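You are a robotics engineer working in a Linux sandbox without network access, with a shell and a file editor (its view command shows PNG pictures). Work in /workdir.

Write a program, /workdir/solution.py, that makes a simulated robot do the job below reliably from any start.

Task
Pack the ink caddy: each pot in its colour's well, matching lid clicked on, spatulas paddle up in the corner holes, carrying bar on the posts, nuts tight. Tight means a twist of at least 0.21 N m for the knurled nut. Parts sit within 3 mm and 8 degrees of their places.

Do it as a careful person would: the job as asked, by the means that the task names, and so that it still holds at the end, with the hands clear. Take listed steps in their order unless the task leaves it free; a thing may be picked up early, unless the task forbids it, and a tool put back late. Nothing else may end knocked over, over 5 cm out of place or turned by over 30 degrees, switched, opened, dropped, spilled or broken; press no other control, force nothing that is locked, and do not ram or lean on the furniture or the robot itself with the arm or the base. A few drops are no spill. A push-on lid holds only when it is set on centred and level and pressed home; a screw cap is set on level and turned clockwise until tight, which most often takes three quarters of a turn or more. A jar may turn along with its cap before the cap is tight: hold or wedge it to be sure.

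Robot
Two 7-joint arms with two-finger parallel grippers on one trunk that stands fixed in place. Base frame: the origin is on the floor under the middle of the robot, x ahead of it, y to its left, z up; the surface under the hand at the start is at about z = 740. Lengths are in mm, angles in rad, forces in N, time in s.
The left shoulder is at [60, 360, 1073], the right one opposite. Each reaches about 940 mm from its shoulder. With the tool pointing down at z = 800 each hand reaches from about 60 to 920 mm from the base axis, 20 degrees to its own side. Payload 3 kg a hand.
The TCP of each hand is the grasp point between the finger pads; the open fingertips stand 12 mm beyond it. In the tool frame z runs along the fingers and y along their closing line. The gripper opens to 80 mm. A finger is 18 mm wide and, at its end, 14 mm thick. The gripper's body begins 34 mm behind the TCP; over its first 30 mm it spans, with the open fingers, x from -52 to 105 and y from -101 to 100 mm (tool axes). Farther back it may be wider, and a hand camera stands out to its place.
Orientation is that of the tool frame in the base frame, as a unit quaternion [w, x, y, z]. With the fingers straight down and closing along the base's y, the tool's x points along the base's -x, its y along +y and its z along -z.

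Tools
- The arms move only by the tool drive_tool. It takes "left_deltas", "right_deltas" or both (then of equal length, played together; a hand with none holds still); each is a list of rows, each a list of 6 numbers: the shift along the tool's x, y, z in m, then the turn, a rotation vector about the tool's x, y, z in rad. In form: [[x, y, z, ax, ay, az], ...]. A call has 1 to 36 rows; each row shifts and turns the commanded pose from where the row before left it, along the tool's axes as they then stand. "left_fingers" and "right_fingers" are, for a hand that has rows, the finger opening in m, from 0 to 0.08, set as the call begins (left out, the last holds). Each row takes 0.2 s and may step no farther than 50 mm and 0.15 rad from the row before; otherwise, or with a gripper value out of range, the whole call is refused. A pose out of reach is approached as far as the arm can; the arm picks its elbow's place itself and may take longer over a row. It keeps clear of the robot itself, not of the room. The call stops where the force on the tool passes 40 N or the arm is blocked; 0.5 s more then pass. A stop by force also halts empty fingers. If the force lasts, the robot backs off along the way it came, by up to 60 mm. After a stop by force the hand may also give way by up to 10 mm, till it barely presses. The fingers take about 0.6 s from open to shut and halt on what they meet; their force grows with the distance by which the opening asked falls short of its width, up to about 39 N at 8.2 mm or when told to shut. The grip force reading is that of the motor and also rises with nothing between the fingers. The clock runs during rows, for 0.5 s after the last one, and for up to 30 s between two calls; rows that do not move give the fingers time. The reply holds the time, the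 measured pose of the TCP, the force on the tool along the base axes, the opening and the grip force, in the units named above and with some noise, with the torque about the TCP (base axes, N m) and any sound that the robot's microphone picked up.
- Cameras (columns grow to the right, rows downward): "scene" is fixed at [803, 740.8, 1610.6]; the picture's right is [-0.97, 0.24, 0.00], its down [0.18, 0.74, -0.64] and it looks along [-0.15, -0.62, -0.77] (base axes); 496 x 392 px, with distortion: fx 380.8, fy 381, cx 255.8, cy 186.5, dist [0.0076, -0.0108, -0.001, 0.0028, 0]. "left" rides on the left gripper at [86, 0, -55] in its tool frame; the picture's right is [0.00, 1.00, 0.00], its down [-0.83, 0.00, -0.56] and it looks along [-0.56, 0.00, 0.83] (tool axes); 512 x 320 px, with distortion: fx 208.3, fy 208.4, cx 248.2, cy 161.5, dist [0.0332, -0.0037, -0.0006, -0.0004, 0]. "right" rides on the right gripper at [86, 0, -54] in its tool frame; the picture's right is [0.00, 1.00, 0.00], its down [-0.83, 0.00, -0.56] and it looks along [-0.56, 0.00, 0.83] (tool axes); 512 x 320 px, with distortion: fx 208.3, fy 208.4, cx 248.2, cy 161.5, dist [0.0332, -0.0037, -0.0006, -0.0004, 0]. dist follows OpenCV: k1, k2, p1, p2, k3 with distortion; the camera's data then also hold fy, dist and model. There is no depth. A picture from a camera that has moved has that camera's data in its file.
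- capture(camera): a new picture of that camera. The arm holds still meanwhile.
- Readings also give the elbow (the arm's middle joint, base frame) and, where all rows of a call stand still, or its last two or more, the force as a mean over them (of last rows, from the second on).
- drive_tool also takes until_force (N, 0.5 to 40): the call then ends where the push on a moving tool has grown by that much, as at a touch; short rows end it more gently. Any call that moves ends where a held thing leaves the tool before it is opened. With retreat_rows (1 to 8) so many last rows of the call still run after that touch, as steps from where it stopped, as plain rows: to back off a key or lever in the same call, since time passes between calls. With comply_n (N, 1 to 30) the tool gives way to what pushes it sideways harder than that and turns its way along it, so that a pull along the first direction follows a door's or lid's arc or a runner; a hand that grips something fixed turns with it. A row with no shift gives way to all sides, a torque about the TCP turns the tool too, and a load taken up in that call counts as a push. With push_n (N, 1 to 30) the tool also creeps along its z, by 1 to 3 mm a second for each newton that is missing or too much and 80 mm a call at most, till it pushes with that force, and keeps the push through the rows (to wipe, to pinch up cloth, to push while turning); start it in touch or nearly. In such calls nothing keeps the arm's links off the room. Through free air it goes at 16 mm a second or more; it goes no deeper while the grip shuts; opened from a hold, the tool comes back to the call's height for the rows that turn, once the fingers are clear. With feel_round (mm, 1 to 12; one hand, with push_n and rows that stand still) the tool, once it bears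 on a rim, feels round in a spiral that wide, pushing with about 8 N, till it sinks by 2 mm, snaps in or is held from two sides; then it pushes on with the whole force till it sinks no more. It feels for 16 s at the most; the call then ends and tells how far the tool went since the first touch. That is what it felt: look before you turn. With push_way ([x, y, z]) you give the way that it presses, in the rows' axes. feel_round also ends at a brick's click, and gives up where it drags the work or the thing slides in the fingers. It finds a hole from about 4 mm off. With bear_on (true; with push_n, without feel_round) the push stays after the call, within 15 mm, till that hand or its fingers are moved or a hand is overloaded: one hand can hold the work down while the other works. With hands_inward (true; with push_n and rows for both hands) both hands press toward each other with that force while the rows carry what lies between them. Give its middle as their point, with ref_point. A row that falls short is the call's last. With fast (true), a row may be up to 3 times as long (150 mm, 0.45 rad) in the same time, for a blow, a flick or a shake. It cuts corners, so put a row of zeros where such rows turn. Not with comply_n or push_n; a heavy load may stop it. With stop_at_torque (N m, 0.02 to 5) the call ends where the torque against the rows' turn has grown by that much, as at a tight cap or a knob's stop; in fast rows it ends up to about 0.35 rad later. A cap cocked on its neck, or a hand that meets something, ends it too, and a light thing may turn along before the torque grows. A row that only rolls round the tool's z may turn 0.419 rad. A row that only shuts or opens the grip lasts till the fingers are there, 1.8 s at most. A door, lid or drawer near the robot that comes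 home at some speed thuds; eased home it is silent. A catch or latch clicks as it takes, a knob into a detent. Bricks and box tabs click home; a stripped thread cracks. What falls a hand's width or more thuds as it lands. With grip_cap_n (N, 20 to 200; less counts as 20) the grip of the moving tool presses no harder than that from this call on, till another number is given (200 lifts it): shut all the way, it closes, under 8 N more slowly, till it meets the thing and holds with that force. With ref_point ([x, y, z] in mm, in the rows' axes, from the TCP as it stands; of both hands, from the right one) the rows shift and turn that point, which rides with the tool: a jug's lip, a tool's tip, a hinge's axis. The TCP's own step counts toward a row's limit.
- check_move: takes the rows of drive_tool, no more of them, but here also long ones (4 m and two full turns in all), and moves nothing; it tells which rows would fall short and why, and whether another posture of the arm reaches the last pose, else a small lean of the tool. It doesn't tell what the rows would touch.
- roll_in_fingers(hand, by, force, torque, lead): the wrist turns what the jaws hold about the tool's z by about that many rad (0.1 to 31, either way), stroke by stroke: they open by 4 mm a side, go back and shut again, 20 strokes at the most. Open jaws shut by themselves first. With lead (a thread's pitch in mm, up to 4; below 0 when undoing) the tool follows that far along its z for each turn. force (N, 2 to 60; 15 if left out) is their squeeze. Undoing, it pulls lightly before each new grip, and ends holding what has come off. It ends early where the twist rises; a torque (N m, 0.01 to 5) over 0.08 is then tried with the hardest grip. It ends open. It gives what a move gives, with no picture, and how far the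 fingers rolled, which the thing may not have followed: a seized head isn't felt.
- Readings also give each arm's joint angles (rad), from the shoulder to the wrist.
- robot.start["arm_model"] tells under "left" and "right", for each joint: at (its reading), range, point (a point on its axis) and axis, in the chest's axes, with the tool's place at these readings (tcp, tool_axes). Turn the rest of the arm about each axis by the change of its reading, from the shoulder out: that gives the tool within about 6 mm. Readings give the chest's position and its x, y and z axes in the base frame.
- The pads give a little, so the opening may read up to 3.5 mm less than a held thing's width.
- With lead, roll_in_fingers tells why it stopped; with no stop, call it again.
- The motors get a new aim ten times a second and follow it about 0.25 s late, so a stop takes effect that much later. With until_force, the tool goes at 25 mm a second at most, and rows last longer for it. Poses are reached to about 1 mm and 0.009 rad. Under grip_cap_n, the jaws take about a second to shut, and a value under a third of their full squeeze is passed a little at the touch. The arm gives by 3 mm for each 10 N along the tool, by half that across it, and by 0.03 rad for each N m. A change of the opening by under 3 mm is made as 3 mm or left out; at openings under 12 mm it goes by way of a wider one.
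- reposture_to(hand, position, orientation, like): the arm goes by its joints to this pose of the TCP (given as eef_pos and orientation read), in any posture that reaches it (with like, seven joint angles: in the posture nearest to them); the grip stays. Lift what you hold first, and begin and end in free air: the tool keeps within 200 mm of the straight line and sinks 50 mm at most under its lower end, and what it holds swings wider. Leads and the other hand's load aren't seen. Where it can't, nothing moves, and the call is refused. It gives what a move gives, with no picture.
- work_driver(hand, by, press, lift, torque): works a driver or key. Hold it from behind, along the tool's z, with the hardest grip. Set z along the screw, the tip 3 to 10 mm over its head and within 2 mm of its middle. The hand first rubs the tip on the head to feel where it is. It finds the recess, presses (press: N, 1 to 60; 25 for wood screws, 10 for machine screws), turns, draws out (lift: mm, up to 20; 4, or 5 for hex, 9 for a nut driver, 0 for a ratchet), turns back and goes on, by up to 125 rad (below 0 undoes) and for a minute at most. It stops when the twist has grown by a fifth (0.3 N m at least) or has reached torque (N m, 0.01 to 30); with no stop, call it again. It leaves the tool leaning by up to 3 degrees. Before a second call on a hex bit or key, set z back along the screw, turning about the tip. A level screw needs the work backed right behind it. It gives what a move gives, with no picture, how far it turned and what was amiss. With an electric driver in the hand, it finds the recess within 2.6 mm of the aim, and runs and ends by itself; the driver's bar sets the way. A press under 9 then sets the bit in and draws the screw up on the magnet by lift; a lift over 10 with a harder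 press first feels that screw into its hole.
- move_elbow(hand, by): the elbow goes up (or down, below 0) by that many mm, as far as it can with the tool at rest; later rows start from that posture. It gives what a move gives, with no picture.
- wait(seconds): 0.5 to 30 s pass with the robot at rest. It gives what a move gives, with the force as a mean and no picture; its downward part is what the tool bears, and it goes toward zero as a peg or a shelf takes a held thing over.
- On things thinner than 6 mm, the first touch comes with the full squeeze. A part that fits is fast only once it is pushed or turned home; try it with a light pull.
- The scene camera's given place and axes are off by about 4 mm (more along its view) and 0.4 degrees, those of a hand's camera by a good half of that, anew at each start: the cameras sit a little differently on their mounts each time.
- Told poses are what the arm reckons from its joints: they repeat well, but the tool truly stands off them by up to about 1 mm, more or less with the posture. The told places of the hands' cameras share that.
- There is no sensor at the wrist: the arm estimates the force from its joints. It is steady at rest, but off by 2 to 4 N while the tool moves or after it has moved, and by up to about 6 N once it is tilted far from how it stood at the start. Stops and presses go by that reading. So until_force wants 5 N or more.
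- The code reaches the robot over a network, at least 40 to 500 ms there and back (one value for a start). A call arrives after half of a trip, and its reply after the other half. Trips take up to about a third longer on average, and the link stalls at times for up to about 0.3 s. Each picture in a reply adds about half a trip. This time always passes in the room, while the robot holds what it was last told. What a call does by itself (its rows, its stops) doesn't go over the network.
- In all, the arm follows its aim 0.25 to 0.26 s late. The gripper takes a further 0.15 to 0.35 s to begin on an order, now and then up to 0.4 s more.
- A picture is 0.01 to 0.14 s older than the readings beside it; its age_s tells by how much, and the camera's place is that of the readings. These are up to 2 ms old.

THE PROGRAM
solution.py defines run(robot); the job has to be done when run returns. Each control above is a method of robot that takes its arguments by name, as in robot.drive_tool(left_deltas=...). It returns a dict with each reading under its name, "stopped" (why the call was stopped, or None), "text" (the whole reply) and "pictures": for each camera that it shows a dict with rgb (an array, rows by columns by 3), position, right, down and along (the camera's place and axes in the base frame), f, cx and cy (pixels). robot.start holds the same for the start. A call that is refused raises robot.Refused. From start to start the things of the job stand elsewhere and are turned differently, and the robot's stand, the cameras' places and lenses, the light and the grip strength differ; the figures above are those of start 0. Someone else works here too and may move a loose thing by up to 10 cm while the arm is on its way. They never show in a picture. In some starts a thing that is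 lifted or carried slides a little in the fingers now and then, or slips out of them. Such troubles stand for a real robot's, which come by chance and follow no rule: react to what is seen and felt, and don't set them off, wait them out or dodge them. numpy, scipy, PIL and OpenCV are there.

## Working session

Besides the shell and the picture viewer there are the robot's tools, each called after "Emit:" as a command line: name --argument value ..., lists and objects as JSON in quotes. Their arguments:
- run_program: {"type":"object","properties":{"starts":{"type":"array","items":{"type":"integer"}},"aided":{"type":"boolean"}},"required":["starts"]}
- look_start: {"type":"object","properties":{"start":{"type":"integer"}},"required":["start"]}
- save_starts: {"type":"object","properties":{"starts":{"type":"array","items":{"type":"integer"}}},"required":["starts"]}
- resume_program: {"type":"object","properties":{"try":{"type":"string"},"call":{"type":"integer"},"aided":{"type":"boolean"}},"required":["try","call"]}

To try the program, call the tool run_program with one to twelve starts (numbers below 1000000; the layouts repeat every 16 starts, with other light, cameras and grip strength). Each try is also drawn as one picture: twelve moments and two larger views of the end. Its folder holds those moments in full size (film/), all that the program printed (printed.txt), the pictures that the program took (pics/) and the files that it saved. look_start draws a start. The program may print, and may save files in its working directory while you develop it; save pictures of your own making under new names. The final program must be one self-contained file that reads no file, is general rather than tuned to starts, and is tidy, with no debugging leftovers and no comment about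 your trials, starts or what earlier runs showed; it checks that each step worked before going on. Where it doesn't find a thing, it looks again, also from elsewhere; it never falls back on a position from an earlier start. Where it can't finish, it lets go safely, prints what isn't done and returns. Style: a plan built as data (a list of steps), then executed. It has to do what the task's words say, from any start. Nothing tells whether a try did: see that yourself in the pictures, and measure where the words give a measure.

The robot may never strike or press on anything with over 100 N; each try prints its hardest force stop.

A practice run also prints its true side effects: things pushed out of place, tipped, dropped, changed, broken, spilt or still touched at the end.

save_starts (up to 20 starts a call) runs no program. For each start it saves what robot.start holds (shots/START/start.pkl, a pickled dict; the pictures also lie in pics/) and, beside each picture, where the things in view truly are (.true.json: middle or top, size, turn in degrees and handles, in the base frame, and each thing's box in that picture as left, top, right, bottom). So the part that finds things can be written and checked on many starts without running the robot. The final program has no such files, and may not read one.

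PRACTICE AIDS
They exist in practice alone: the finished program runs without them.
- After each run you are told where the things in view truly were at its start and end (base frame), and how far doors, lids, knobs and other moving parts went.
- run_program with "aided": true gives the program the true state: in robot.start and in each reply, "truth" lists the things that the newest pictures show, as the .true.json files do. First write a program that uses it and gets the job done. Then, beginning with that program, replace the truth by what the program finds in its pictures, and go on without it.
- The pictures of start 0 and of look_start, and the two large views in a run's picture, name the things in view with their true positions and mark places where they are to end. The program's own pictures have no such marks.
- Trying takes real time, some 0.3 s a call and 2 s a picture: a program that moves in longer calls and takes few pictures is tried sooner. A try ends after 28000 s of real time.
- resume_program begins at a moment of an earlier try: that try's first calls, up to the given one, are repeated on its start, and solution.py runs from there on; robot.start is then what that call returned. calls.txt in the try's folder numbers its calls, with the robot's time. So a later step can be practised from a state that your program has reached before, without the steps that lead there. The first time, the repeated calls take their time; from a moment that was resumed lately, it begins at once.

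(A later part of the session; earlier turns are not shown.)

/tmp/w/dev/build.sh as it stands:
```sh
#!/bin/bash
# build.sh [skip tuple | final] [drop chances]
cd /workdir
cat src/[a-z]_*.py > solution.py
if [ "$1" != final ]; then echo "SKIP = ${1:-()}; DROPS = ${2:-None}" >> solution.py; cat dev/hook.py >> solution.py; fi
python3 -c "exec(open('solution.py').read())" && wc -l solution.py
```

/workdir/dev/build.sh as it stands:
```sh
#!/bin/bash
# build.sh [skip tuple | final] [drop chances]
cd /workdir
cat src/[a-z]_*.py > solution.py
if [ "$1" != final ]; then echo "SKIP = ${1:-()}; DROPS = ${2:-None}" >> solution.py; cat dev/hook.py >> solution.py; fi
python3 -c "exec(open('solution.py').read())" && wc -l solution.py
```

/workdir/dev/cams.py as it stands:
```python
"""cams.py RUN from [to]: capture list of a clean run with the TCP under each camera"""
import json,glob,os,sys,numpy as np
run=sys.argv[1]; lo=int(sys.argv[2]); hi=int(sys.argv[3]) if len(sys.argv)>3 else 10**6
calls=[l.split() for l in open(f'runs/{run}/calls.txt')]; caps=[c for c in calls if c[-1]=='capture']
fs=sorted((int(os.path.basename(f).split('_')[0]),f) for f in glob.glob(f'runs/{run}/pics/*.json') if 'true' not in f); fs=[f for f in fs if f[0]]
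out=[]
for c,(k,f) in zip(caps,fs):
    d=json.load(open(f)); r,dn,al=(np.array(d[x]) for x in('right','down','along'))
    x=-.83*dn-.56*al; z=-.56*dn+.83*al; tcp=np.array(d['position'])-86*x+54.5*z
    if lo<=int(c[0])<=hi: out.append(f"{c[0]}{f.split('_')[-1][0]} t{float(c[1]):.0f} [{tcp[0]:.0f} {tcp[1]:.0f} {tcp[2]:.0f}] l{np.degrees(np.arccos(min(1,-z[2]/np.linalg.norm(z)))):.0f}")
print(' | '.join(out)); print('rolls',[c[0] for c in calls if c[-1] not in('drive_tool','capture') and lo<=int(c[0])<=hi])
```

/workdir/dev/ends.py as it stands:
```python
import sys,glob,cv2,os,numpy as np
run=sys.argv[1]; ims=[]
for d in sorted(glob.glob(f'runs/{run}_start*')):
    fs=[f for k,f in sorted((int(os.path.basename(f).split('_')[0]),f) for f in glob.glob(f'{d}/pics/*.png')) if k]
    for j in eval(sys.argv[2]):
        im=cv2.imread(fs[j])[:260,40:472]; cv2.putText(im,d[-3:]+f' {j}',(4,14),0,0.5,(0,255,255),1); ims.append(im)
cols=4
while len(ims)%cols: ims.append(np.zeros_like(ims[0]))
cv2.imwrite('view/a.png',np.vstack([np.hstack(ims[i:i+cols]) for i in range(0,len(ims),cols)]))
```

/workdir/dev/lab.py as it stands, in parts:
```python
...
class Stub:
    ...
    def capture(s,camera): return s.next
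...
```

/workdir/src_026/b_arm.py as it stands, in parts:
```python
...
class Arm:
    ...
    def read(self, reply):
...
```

```bash
cd /workdir && cat dev/cpics.py; cat runs/027_start217/printed.txt; head -3 runs/027_start217/calls.txt; grep -v -E "drive_tool$|capture$" runs/027_start217/calls.txt | head -20; for a in "215 85 112" "216 258 295" "218 130 160" "219 55 80" "221 275 345" "223 105 140" "224 36 75" "225 100 125" "226 225 250"; do set -- $a; echo "== $1"; python3 dev/cams.py 027_start$1 $2 $3 | head -1; done; python3 dev/cpics.py 0.8 4 027_start217 "93 103 107 113 129 137 248 257 262 268 280 283 285 410 413 420"
```

```text
"""cpics.py scale cols RUN call,call,... [crop x0,y0,x1,y1]: pictures of a clean run by call number"""
import sys,glob,cv2,os,numpy as np
sc,cols,run=float(sys.argv[1]),int(sys.argv[2]),sys.argv[3]; idx=eval(sys.argv[4]); crop=eval(sys.argv[5]) if len(sys.argv)>5 else (0,0,512,320)
caps=[int(l.split()[0]) for l in open(f'runs/{run}/calls.txt') if l.split()[-1]=='capture']
fs=[f for k,f in sorted((int(os.path.basename(f).split('_')[0]),f) for f in glob.glob(f'runs/{run}/pics/*.png')) if k]; files=dict(zip(caps,fs)); ims=[]
for i in idx:
    im=cv2.imread(files[i])[crop[1]:crop[3],crop[0]:crop[2]]; im=cv2.resize(im,None,fx=sc,fy=sc,interpolation=cv2.INTER_CUBIC); cv2.putText(im,f"#{i}",(4,14),0,0.5,(0,255,255),1); ims.append(im)
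while len(ims)%cols: ims.append(np.zeros_like(ims[0]))
cv2.imwrite('view/a.png',np.vstack([np.hstack(ims[i:i+cols]) for i in range(0,len(ims),cols)]))
The caddy is packed.
1 8.0 s drive_tool
2 10.6 s drive_tool
3 10.8 s capture
438 920.0 s roll_in_fingers
440 949.7 s roll_in_fingers
442 978.7 s roll_in_fingers
444 1008.0 s roll_in_fingers
446 1037.2 s roll_in_fingers
448 1075.6 s roll_in_fingers
450 1089.3 s roll_in_fingers
468 1152.0 s roll_in_fingers
470 1182.7 s roll_in_fingers
472 1213.3 s roll_in_fingers
474 1243.7 s roll_in_fingers
476 1274.1 s roll_in_fingers
478 1304.5 s roll_in_fingers
480 1318.5 s roll_in_fingers
482 1332.2 s roll_in_fingers
== 215
85l t189 [696 10 831] l1 | 90l t197 [696 11 865] l1 | 93l t203 [780 259 860] l0 | 95l t206 [773 259 994] l5 | 97l t209 [774 258 992] l5 | 99l t213 [773 259 993] l7 | 101l t220 [755 311 913] l6 | 103l t223 [756 312 913] l6 | 105l t227 [755 312 914] l6 | 108l t234 [756 313 858] l0
== 216
259r t536 [641 -341 918] l1 | 269l t554 [652 60 976] l6 | 272r t562 [641 -343 990] l6 | 274r t566 [640 -338 991] l6 | 276r t570 [639 -341 991] l6 | 278r t586 [638 -419 992] l6 | 280r t590 [640 -419 991] l6 | 282r t594 [640 -421 991] l6 | 284r t610 [639 -341 921] l6 | 286r t614 [641 -340 922] l6 | 288r t618 [640 -340 922] l6 | 290r t628 [639 -340 919] l0
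== 218
130l t275 [715 236 830] l0 | 135l t283 [715 235 865] l0 | 138l t292 [721 -63 832] l1 | 141r t300 [714 -64 990] l5 | 143r t304 [717 -65 991] l5 | 145r t308 [717 -66 992] l7 | 147r t315 [689 -65 912] l6 | 149r t318 [692 -65 911] l6 | 151r t322 [692 -67 911] l6 | 155l t338 [691 -67 834] l0
== 219
55l t127 [744 37 831] l0 | 60l t135 [746 36 864] l0 | 63l t143 [548 407 859] l1 | 65l t148 [549 406 994] l5 | 67l t152 [549 408 993] l6 | 69l t155 [549 407 992] l6 | 71l t162 [573 363 913] l6 | 73l t165 [574 362 913] l6 | 75l t169 [573 362 913] l6 | 78l t175 [573 362 860] l0
== 221
275r t562 [763 -74 925] l0 | 277r t565 [615 -337 919] l0 | 287l t584 [700 61 977] l6 | 290r t591 [616 -339 991] l6 | 292r t594 [615 -338 992] l6 | 294r t598 [614 -337 992] l6 | 296r t614 [689 -418 992] l6 | 298r t618 [690 -418 992] l5 | 300r t622 [689 -419 992] l6 | 302r t638 [615 -337 921] l6 | 304r t641 [616 -337 920] l6 | 306r t645 [614 -335 920] l6 | 308r t654 [615 -338 920] l0 | 318l t676 [703 61 979] l6 | 321r t681 [616 -337 991] l6 | 323r t685 [616 -338 992] l6 | 325r t689 [615 -338 992] l5 | 327r t705 [688 -418 992] l6 | 329r t708 [690 -418 992] l5 | 331r t712 [689 -419 993] l6 | 333r t728 [615 -338 921] l6 | 335r t731 [617 -338 922] l5 | 337r t735 [616 -337 922] l6 | 340l t747 [693 457 919] l0
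== 223
105l t232 [695 61 865] l0 | 108l t239 [759 367 859] l0 | 118l t257 [651 60 976] l6 | 120l t260 [537 226 994] l6 | 122l t264 [536 226 993] l6 | 124l t268 [536 226 993] l6 | 126l t275 [519 134 914] l6 | 128l t278 [518 134 913] l6 | 130l t282 [518 135 913] l6 | 132l t291 [543 255 913] l6 | 134l t295 [543 254 913] l6 | 136l t299 [543 254 913] l5 | 139l t306 [542 254 859] l0
== 224
42l t102 [737 115 977] l2 | 44l t105 [749 151 992] l30 | 46l t109 [749 149 994] l29 | 48l t113 [748 150 992] l37 | 50l t130 [749 152 937] l41 | 52l t134 [749 152 938] l34 | 54l t137 [749 153 937] l40 | 57l t153 [874 173 839] l17 | 60l t159 [874 173 839] l19 | 67l t173 [484 216 772] l9 | 72l t180 [483 217 824] l9 | 75l t187 [616 423 859] l0
== 225
100l t204 [745 110 830] l0 | 105l t212 [745 111 864] l1 | 108l t218 [741 414 859] l0 | 110l t221 [740 415 993] l6 | 112l t225 [741 416 993] l6 | 114l t228 [740 416 993] l6 | 116l t234 [723 363 913] l6 | 118l t237 [723 362 913] l6 | 120l t241 [723 361 913] l6 | 123l t247 [722 361 859] l0
== 226
232r t540 [866 -175 833] l16 | 234r t544 [760 -197 991] l31 | 236r t548 [763 -198 993] l22 | 238r t552 [762 -198 992] l23 | 240r t558 [770 -244 913] l25 | 242r t562 [772 -242 912] l18 | 244r t566 [771 -242 912] l26 | 247r t574 [840 -231 831] l0Traceback (most recent call last):
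  File "/workdir/dev/cpics.py", line 3, in <module>
    sc,cols,run=float(sys.argv[1]),int(sys.argv[2]),sys.argv[3]; idx=eval(sys.argv[4]); crop=eval(sys.argv[5]) if len(sys.argv)>5 else (0,0,512,320)
                                                                     ~~~~^^^^^^^^^^^^^
  File "<string>", line 1
    93 103 107 113 129 137 248 257 262 268 280 283 285 410 413 420
       ^^^
SyntaxError: invalid syntax
```

View /workdir/runs/027_start217/film.png

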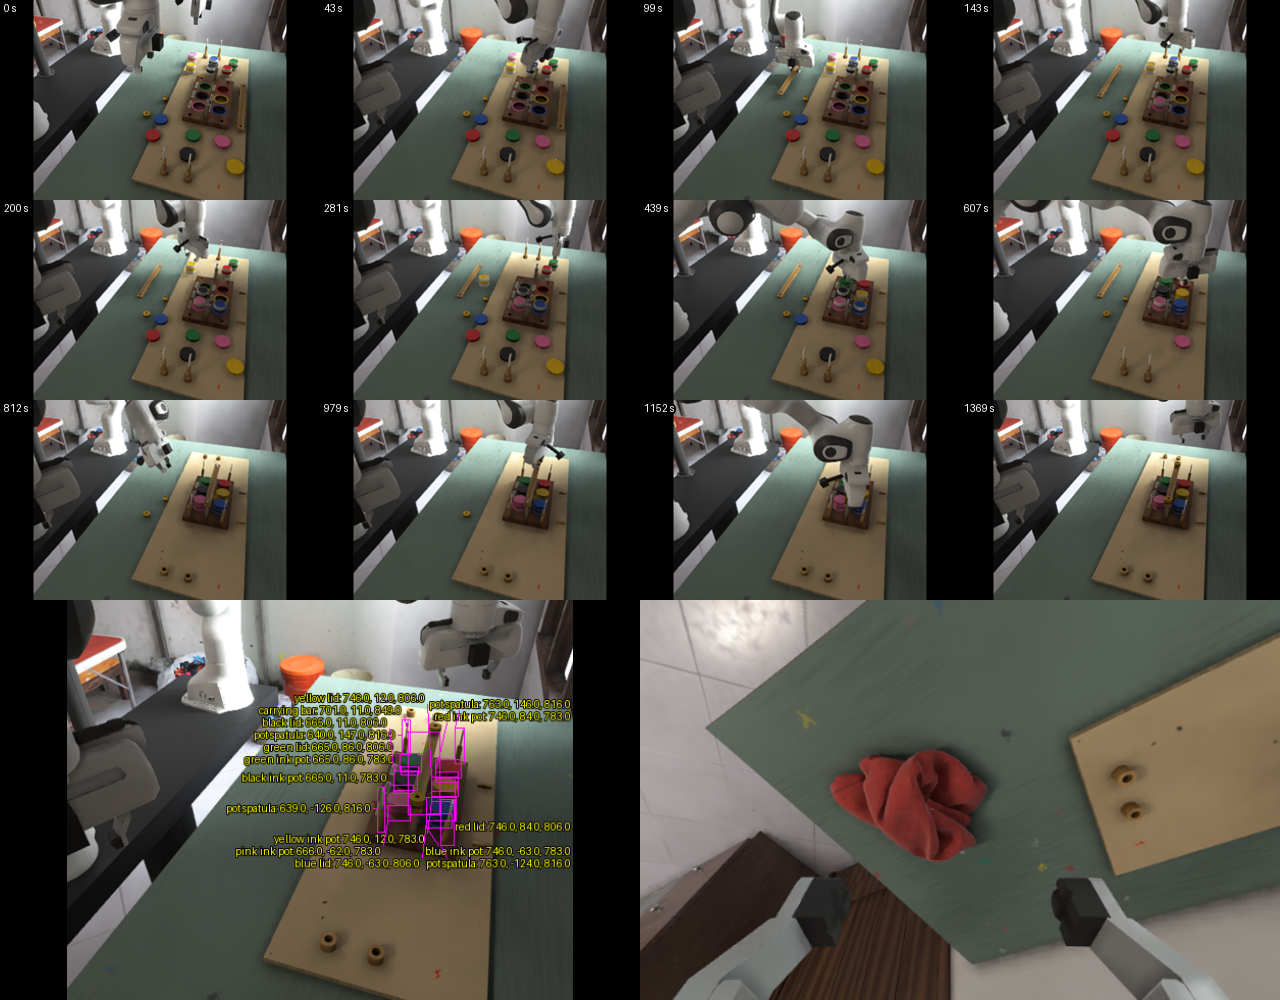

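```bash
cd /workdir && python3 - <<'EOF'
import glob,cv2,os,numpy as np
rows=[(217,(93,107,113,118)),(217,(248,262,268,280)),(216,(259,274,286,290)),(221,(277,292,308,323)),(223,(108,122,134,139)),(224,(42,46,52,57)),(215,(93,97,103,108))]
out=[]
for s,idx in rows:
    run=f'027_start{s}'
    caps=[int(l.split()[0]) for l in open(f'runs/{run}/calls.txt') if l.split()[-1]=='capture']
    fs=[f for k,f in sorted((int(os.path.basename(f).split('_')[0]),f) for f in glob.glob(f'runs/{run}/pics/*.png')) if k]; files=dict(zip(caps,fs)); ims=[]
    for i in idx:
        im=cv2.resize(cv2.imread(files[i]),None,fx=.8,fy=.8,interpolation=cv2.INTER_AREA); cv2.putText(im,f"{s} #{i}",(4,14),0,0.5,(0,255,255),1); ims.append(im)
    out.append(np.hstack(ims))
cv2.imwrite('view/a.png',np.vstack(out))
EOF
python3 dev/cams.py 027_start224 1 42 | head -1; sed -n 34,44p runs/027_start224/calls.txt; echo; sed -n 93,103p runs/027_start217/calls.txt; sed -n 118,139p runs/027_start217/calls.txt | tr '\n' ';'
```

```text
3r t11 [668 24 966] l28 | 5r t14 [667 25 926] l28 | 7r t18 [667 24 966] l29 | 9r t22 [666 24 925] l40 | 11r t26 [748 -211 1012] l6 | 13r t30 [751 -211 1012] l6 | 15r t32 [561 8 1004] l6 | 18l t40 [746 140 967] l6 | 20l t43 [747 141 927] l4 | 22l t47 [746 139 966] l6 | 24l t50 [746 140 928] l8 | 26l t55 [751 430 1013] l5 | 28l t59 [752 430 1012] l6 | 30l t61 [561 212 1002] l6 | 33l t86 [872 171 839] l17 | 42l t102 [737 115 977] l2
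34 87.8 s drive_tool
35 91.5 s drive_tool
36 92.8 s drive_tool
37 94.4 s drive_tool
38 95.2 s drive_tool
39 96.6 s drive_tool
40 98.5 s drive_tool
41 101.8 s drive_tool
42 102.0 s capture
43 105.0 s drive_tool
44 105.2 s capture

93 198.7 s capture
94 200.1 s drive_tool
95 204.0 s drive_tool
96 205.7 s drive_tool
97 206.8 s drive_tool
98 208.6 s drive_tool
99 209.4 s drive_tool
100 210.7 s drive_tool
101 212.3 s drive_tool
102 215.2 s drive_tool
103 215.3 s capture
118 245.4 s capture;119 246.9 s drive_tool;120 250.5 s drive_tool;121 252.3 s drive_tool;122 253.3 s drive_tool;123 254.7 s drive_tool;124 255.5 s drive_tool;125 257.7 s drive_tool;126 259.5 s drive_tool;127 260.9 s drive_tool;128 261.7 s drive_tool;129 261.9 s capture;130 263.0 s drive_tool;131 263.9 s drive_tool;132 264.0 s capture;133 265.0 s drive_tool;134 266.9 s drive_tool;135 268.0 s drive_tool;136 270.0 s drive_tool;137 270.1 s capture;138 274.3 s drive_tool;139 274.4 s capture;
```

View /workdir/view/a.png

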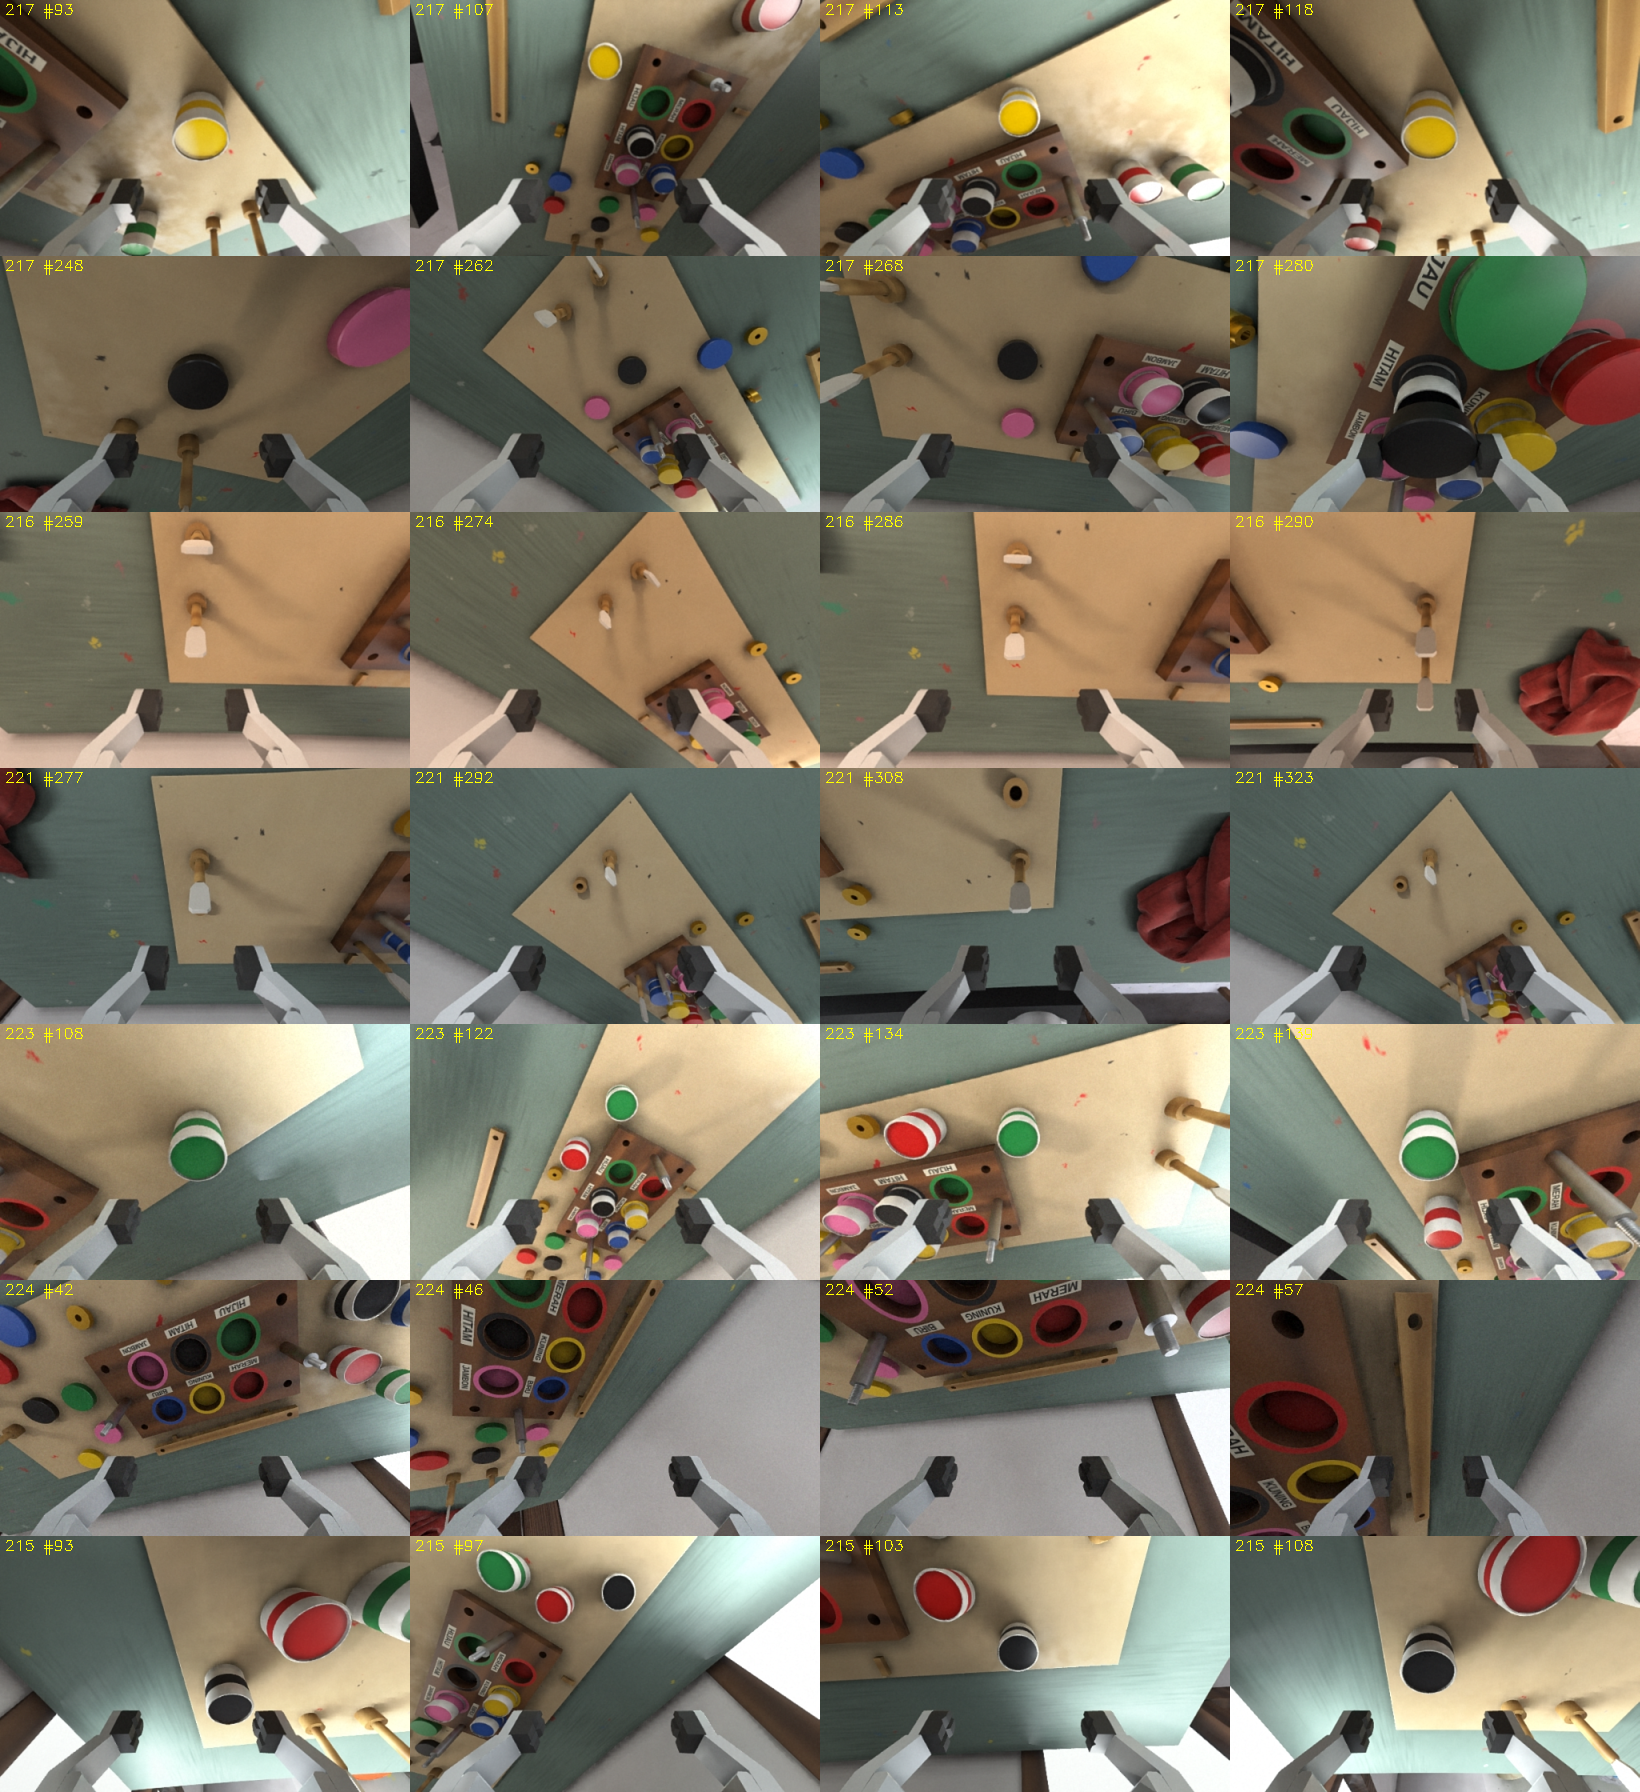

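```bash
cd /workdir && cp solution.py /tmp/final_solution.py && cat > solution.py <<'EOF'
def run(robot):
    print(robot.start["text"])
    for camera in ("left", "scene"):
        robot.capture(camera=camera)
EOF
```

```text
(no output)
```

Emit:
resume_program --try "027_start217" --call 123

```text
start 217: the program ran to its end; ended at 255 s after 2 calls; force stops 1, the hardest at 40 N; side effects: ic pot yellow is still touched; picture: runs/028_start217/film.png
truly, at the start (base frame, mm): red ink pot middle [747.0, 243.0, 777.0], turned -117.0 degrees; yellow ink pot middle [568.0, 223.0, 777.0], turned -55.0 degrees; blue ink pot middle [671.0, 320.0, 777.0], turned -90.0 degrees; green ink pot middle [774.0, 319.0, 777.0], turned -157.0 degrees; black ink pot middle [671.0, 235.0, 777.0], turned -90.0 degrees; pink ink pot middle [553.0, 332.0, 777.0], turned 66.0 degrees; pot spatula middle [616.0, 405.0, 810.0], turned -90.0 degrees; pot spatula middle [691.0, 405.0, 810.0], turned -90.0 degrees; pot spatula middle [616.0, -390.0, 810.0], turned -90.0 degrees; pot spatula middle [691.0, -390.0, 810.0], turned -90.0 degrees; carrying bar middle [833.0, 10.0, 765.0], turned -90.0 degrees; red lid middle [532.0, -258.0, 758.0], turned -99.0 degrees; yellow lid middle [825.0, -307.0, 758.0], turned -65.0 degrees; blue lid middle [534.0, -169.0, 758.0], turned 167.0 degrees; green lid middle [671.0, -215.0, 758.0], turned -90.0 degrees; black lid middle [671.0, -303.0, 758.0], turned -90.0 degrees
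truly, at the end (base frame, mm): red ink pot middle [747.0, 243.0, 777.0], turned -117.0 degrees; yellow ink pot middle [590.0, 84.0, 800.0], turned -25.0 degrees; blue ink pot middle [745.0, -64.0, 783.0], turned -140.0 degrees; green ink pot middle [774.0, 319.0, 777.0], turned -157.0 degrees; black ink pot middle [665.0, 10.0, 783.0], turned -110.0 degrees; pink ink pot middle [665.0, -63.0, 783.0], turned 36.0 degrees; pot spatula middle [616.0, 405.0, 810.0], turned -90.0 degrees; pot spatula middle [691.0, 405.0, 810.0], turned -90.0 degrees; pot spatula middle [616.0, -390.0, 810.0], turned -90.0 degrees; pot spatula middle [691.0, -390.0, 810.0], turned -90.0 degrees; carrying bar middle [390.0, 104.0, 745.0], turned -90.0 degrees; red lid middle [532.0, -258.0, 758.0], turned -99.0 degrees; yellow lid middle [825.0, -307.0, 758.0], turned -65.0 degrees; blue lid middle [534.0, -169.0, 758.0], turned 167.0 degrees; green lid middle [671.0, -215.0, 758.0], turned -90.0 degrees; black lid middle [671.0, -303.0, 758.0], turned -90.0 degrees
t: 254.7
left_eef_pos: [590.9, 85.0, 830.0]
left_orientation: [-0.001, -0.502, 0.865, 0.005]
left_contact_force: [-1.9, -1.4, -2.6]
left_moment: [-0.01, -0.06, 0.02]
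left_opening: 46.7
left_gripper_force: 32.5
left_joint angles: [0.222, 0.529, 0.257, 2.025, -0.23, 0.623, 1.686]
left_elbow: [277.9, 289.0, 1305.1]
right_eef_pos: [402.4, -562.6, 1047.8]
right_orientation: [0.0, 0.259, 0.966, 0.002]
right_contact_force: [0.5, -0.2, -0.2]
right_moment: [0.13, 0.07, -0.02]
right_opening: 80.0
right_gripper_force: 0.1
right_joint angles: [-0.408, -0.433, -0.124, 2.576, -0.056, 1.0, 0.035]
right_elbow: [2.0, -346.1, 1393.9]
left joints allow a turn about the tool's z of: [5.76, -1.222]
chest position: [-0.2, 0.0, 1073.1]
chest axes: [[1.0, 0.0, 0.0], [0.0, 1.0, -0.0001], [0.0, 0.0001, 1.0]]
stops so far: 1, the hardest at 40 N
stopped in row 4 (left hand): the force on the tool passed its limit at 40 N (the readings are from after the stop); the commanded pose is now the measured one
```

```bash
cd /workdir && dev/build.sh final && cmp solution.py /tmp/final_solution.py && echo restored; ls runs | tail -2
```

```text
1862 solution.py
restored
027_start226
028_start217
```

```bash
cd /workdir && ls runs/028_start217/pics | tail -4; python3 - <<'EOF'
import glob,cv2,numpy as np
l=sorted(glob.glob('runs/028_start217/pics/*left.png'))[-1]; s=sorted(glob.glob('runs/028_start217/pics/*scene.png'))[-1]
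a=cv2.resize(cv2.imread(l),(960,600),interpolation=cv2.INTER_CUBIC); b=cv2.resize(cv2.imread(s),(759,600),interpolation=cv2.INTER_CUBIC)
cv2.imwrite('view/a.png',np.hstack([a,b]))
EOF
python3 - <<'EOF'
import ast,re
s=open('/workdir/solution.py').read(); t=ast.parse(s)
print('imports',sorted({(n.module if isinstance(n,ast.ImportFrom) else n.names[0].name) for n in ast.walk(t) if isinstance(n,(ast.Import,ast.ImportFrom))}))
print('file or aid use:',re.findall(r'\bopen\(|truth|pickle|imwrite|imread|sleep',s)); print('prints',len(re.findall(r'print\(',s)),'longest line',max(map(len,s.splitlines())))
print('trial words:',re.findall(r'(?i)\b(trial|debug|earlier run|start \d+|TODO)\b',s))
names=[n.name for n in ast.walk(t) if isinstance(n,(ast.FunctionDef,ast.ClassDef))]
print('unused:',[n for n in names if len(re.findall(r'\b'+n+r'\b',s))<2 and not n.startswith('__')])
EOF
cmp /workdir/solution.py /workdir/runs/027_start226/solution.py && echo "solution.py is the file that ran in 027"
```

```text
153_left.json
153_left.png
154_scene.json
154_scene.png
imports ['collections', 'contextlib', 'cv2', 'functools', 'itertools', 'numpy', 'operator', 'scipy.ndimage', 'scipy.optimize', 'scipy.spatial.transform']
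file or aid use: []
prints 2 longest line 110
trial words: []
unused: []
solution.py is the file that ran in 027
```

View /workdir/view/a.png

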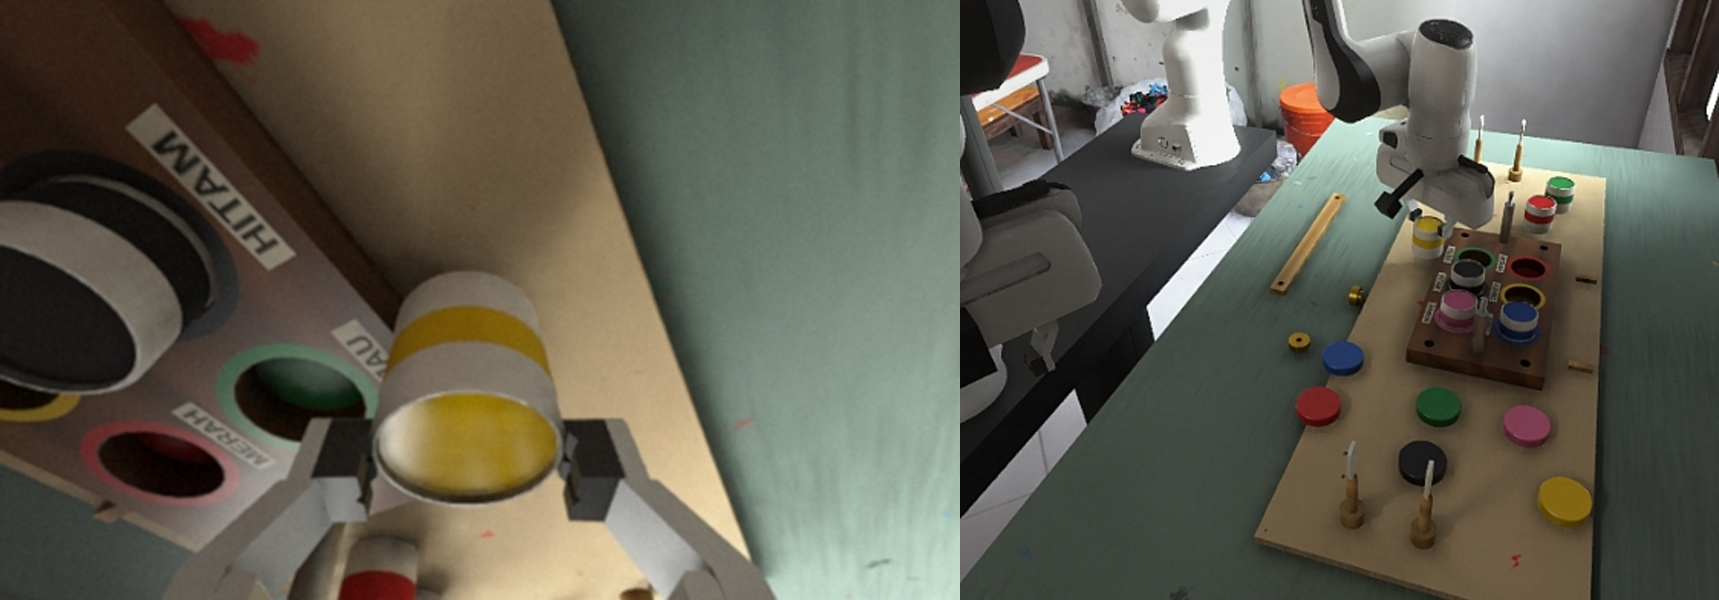

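```bash
cd /workdir && python3 dev/ends.py 026 "(-8,-6,-4,-1)"; for s in 208 211; do echo "== $s"; python3 dev/cams.py 026_start$s 31 | head -1 | tr '|' '\n' | awk '{z=$5; gsub(/\]/,"",z); if (z+0>945) printf "%s ", $0}'; echo; done; cmp solution.py runs/026_start208/solution.py && echo same
```

```text
== 208
 438l t1307 [735 113 976] l1  
== 211

same
```

View /workdir/view/a.png

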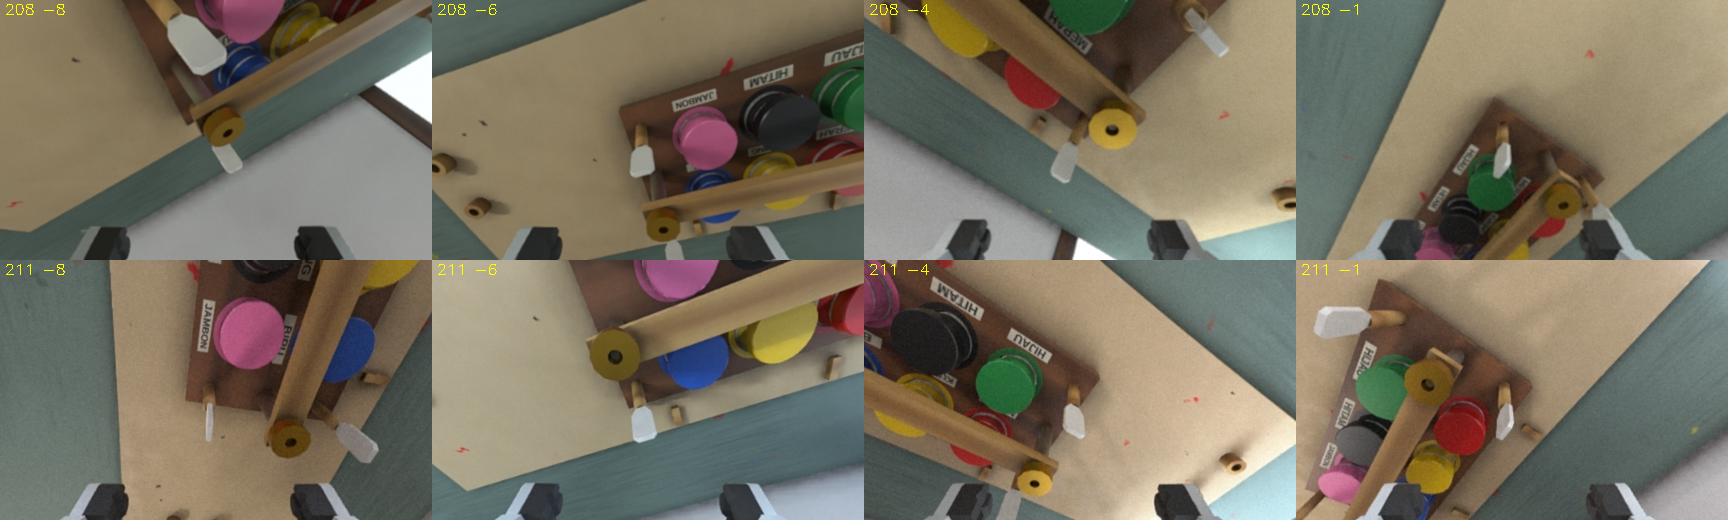

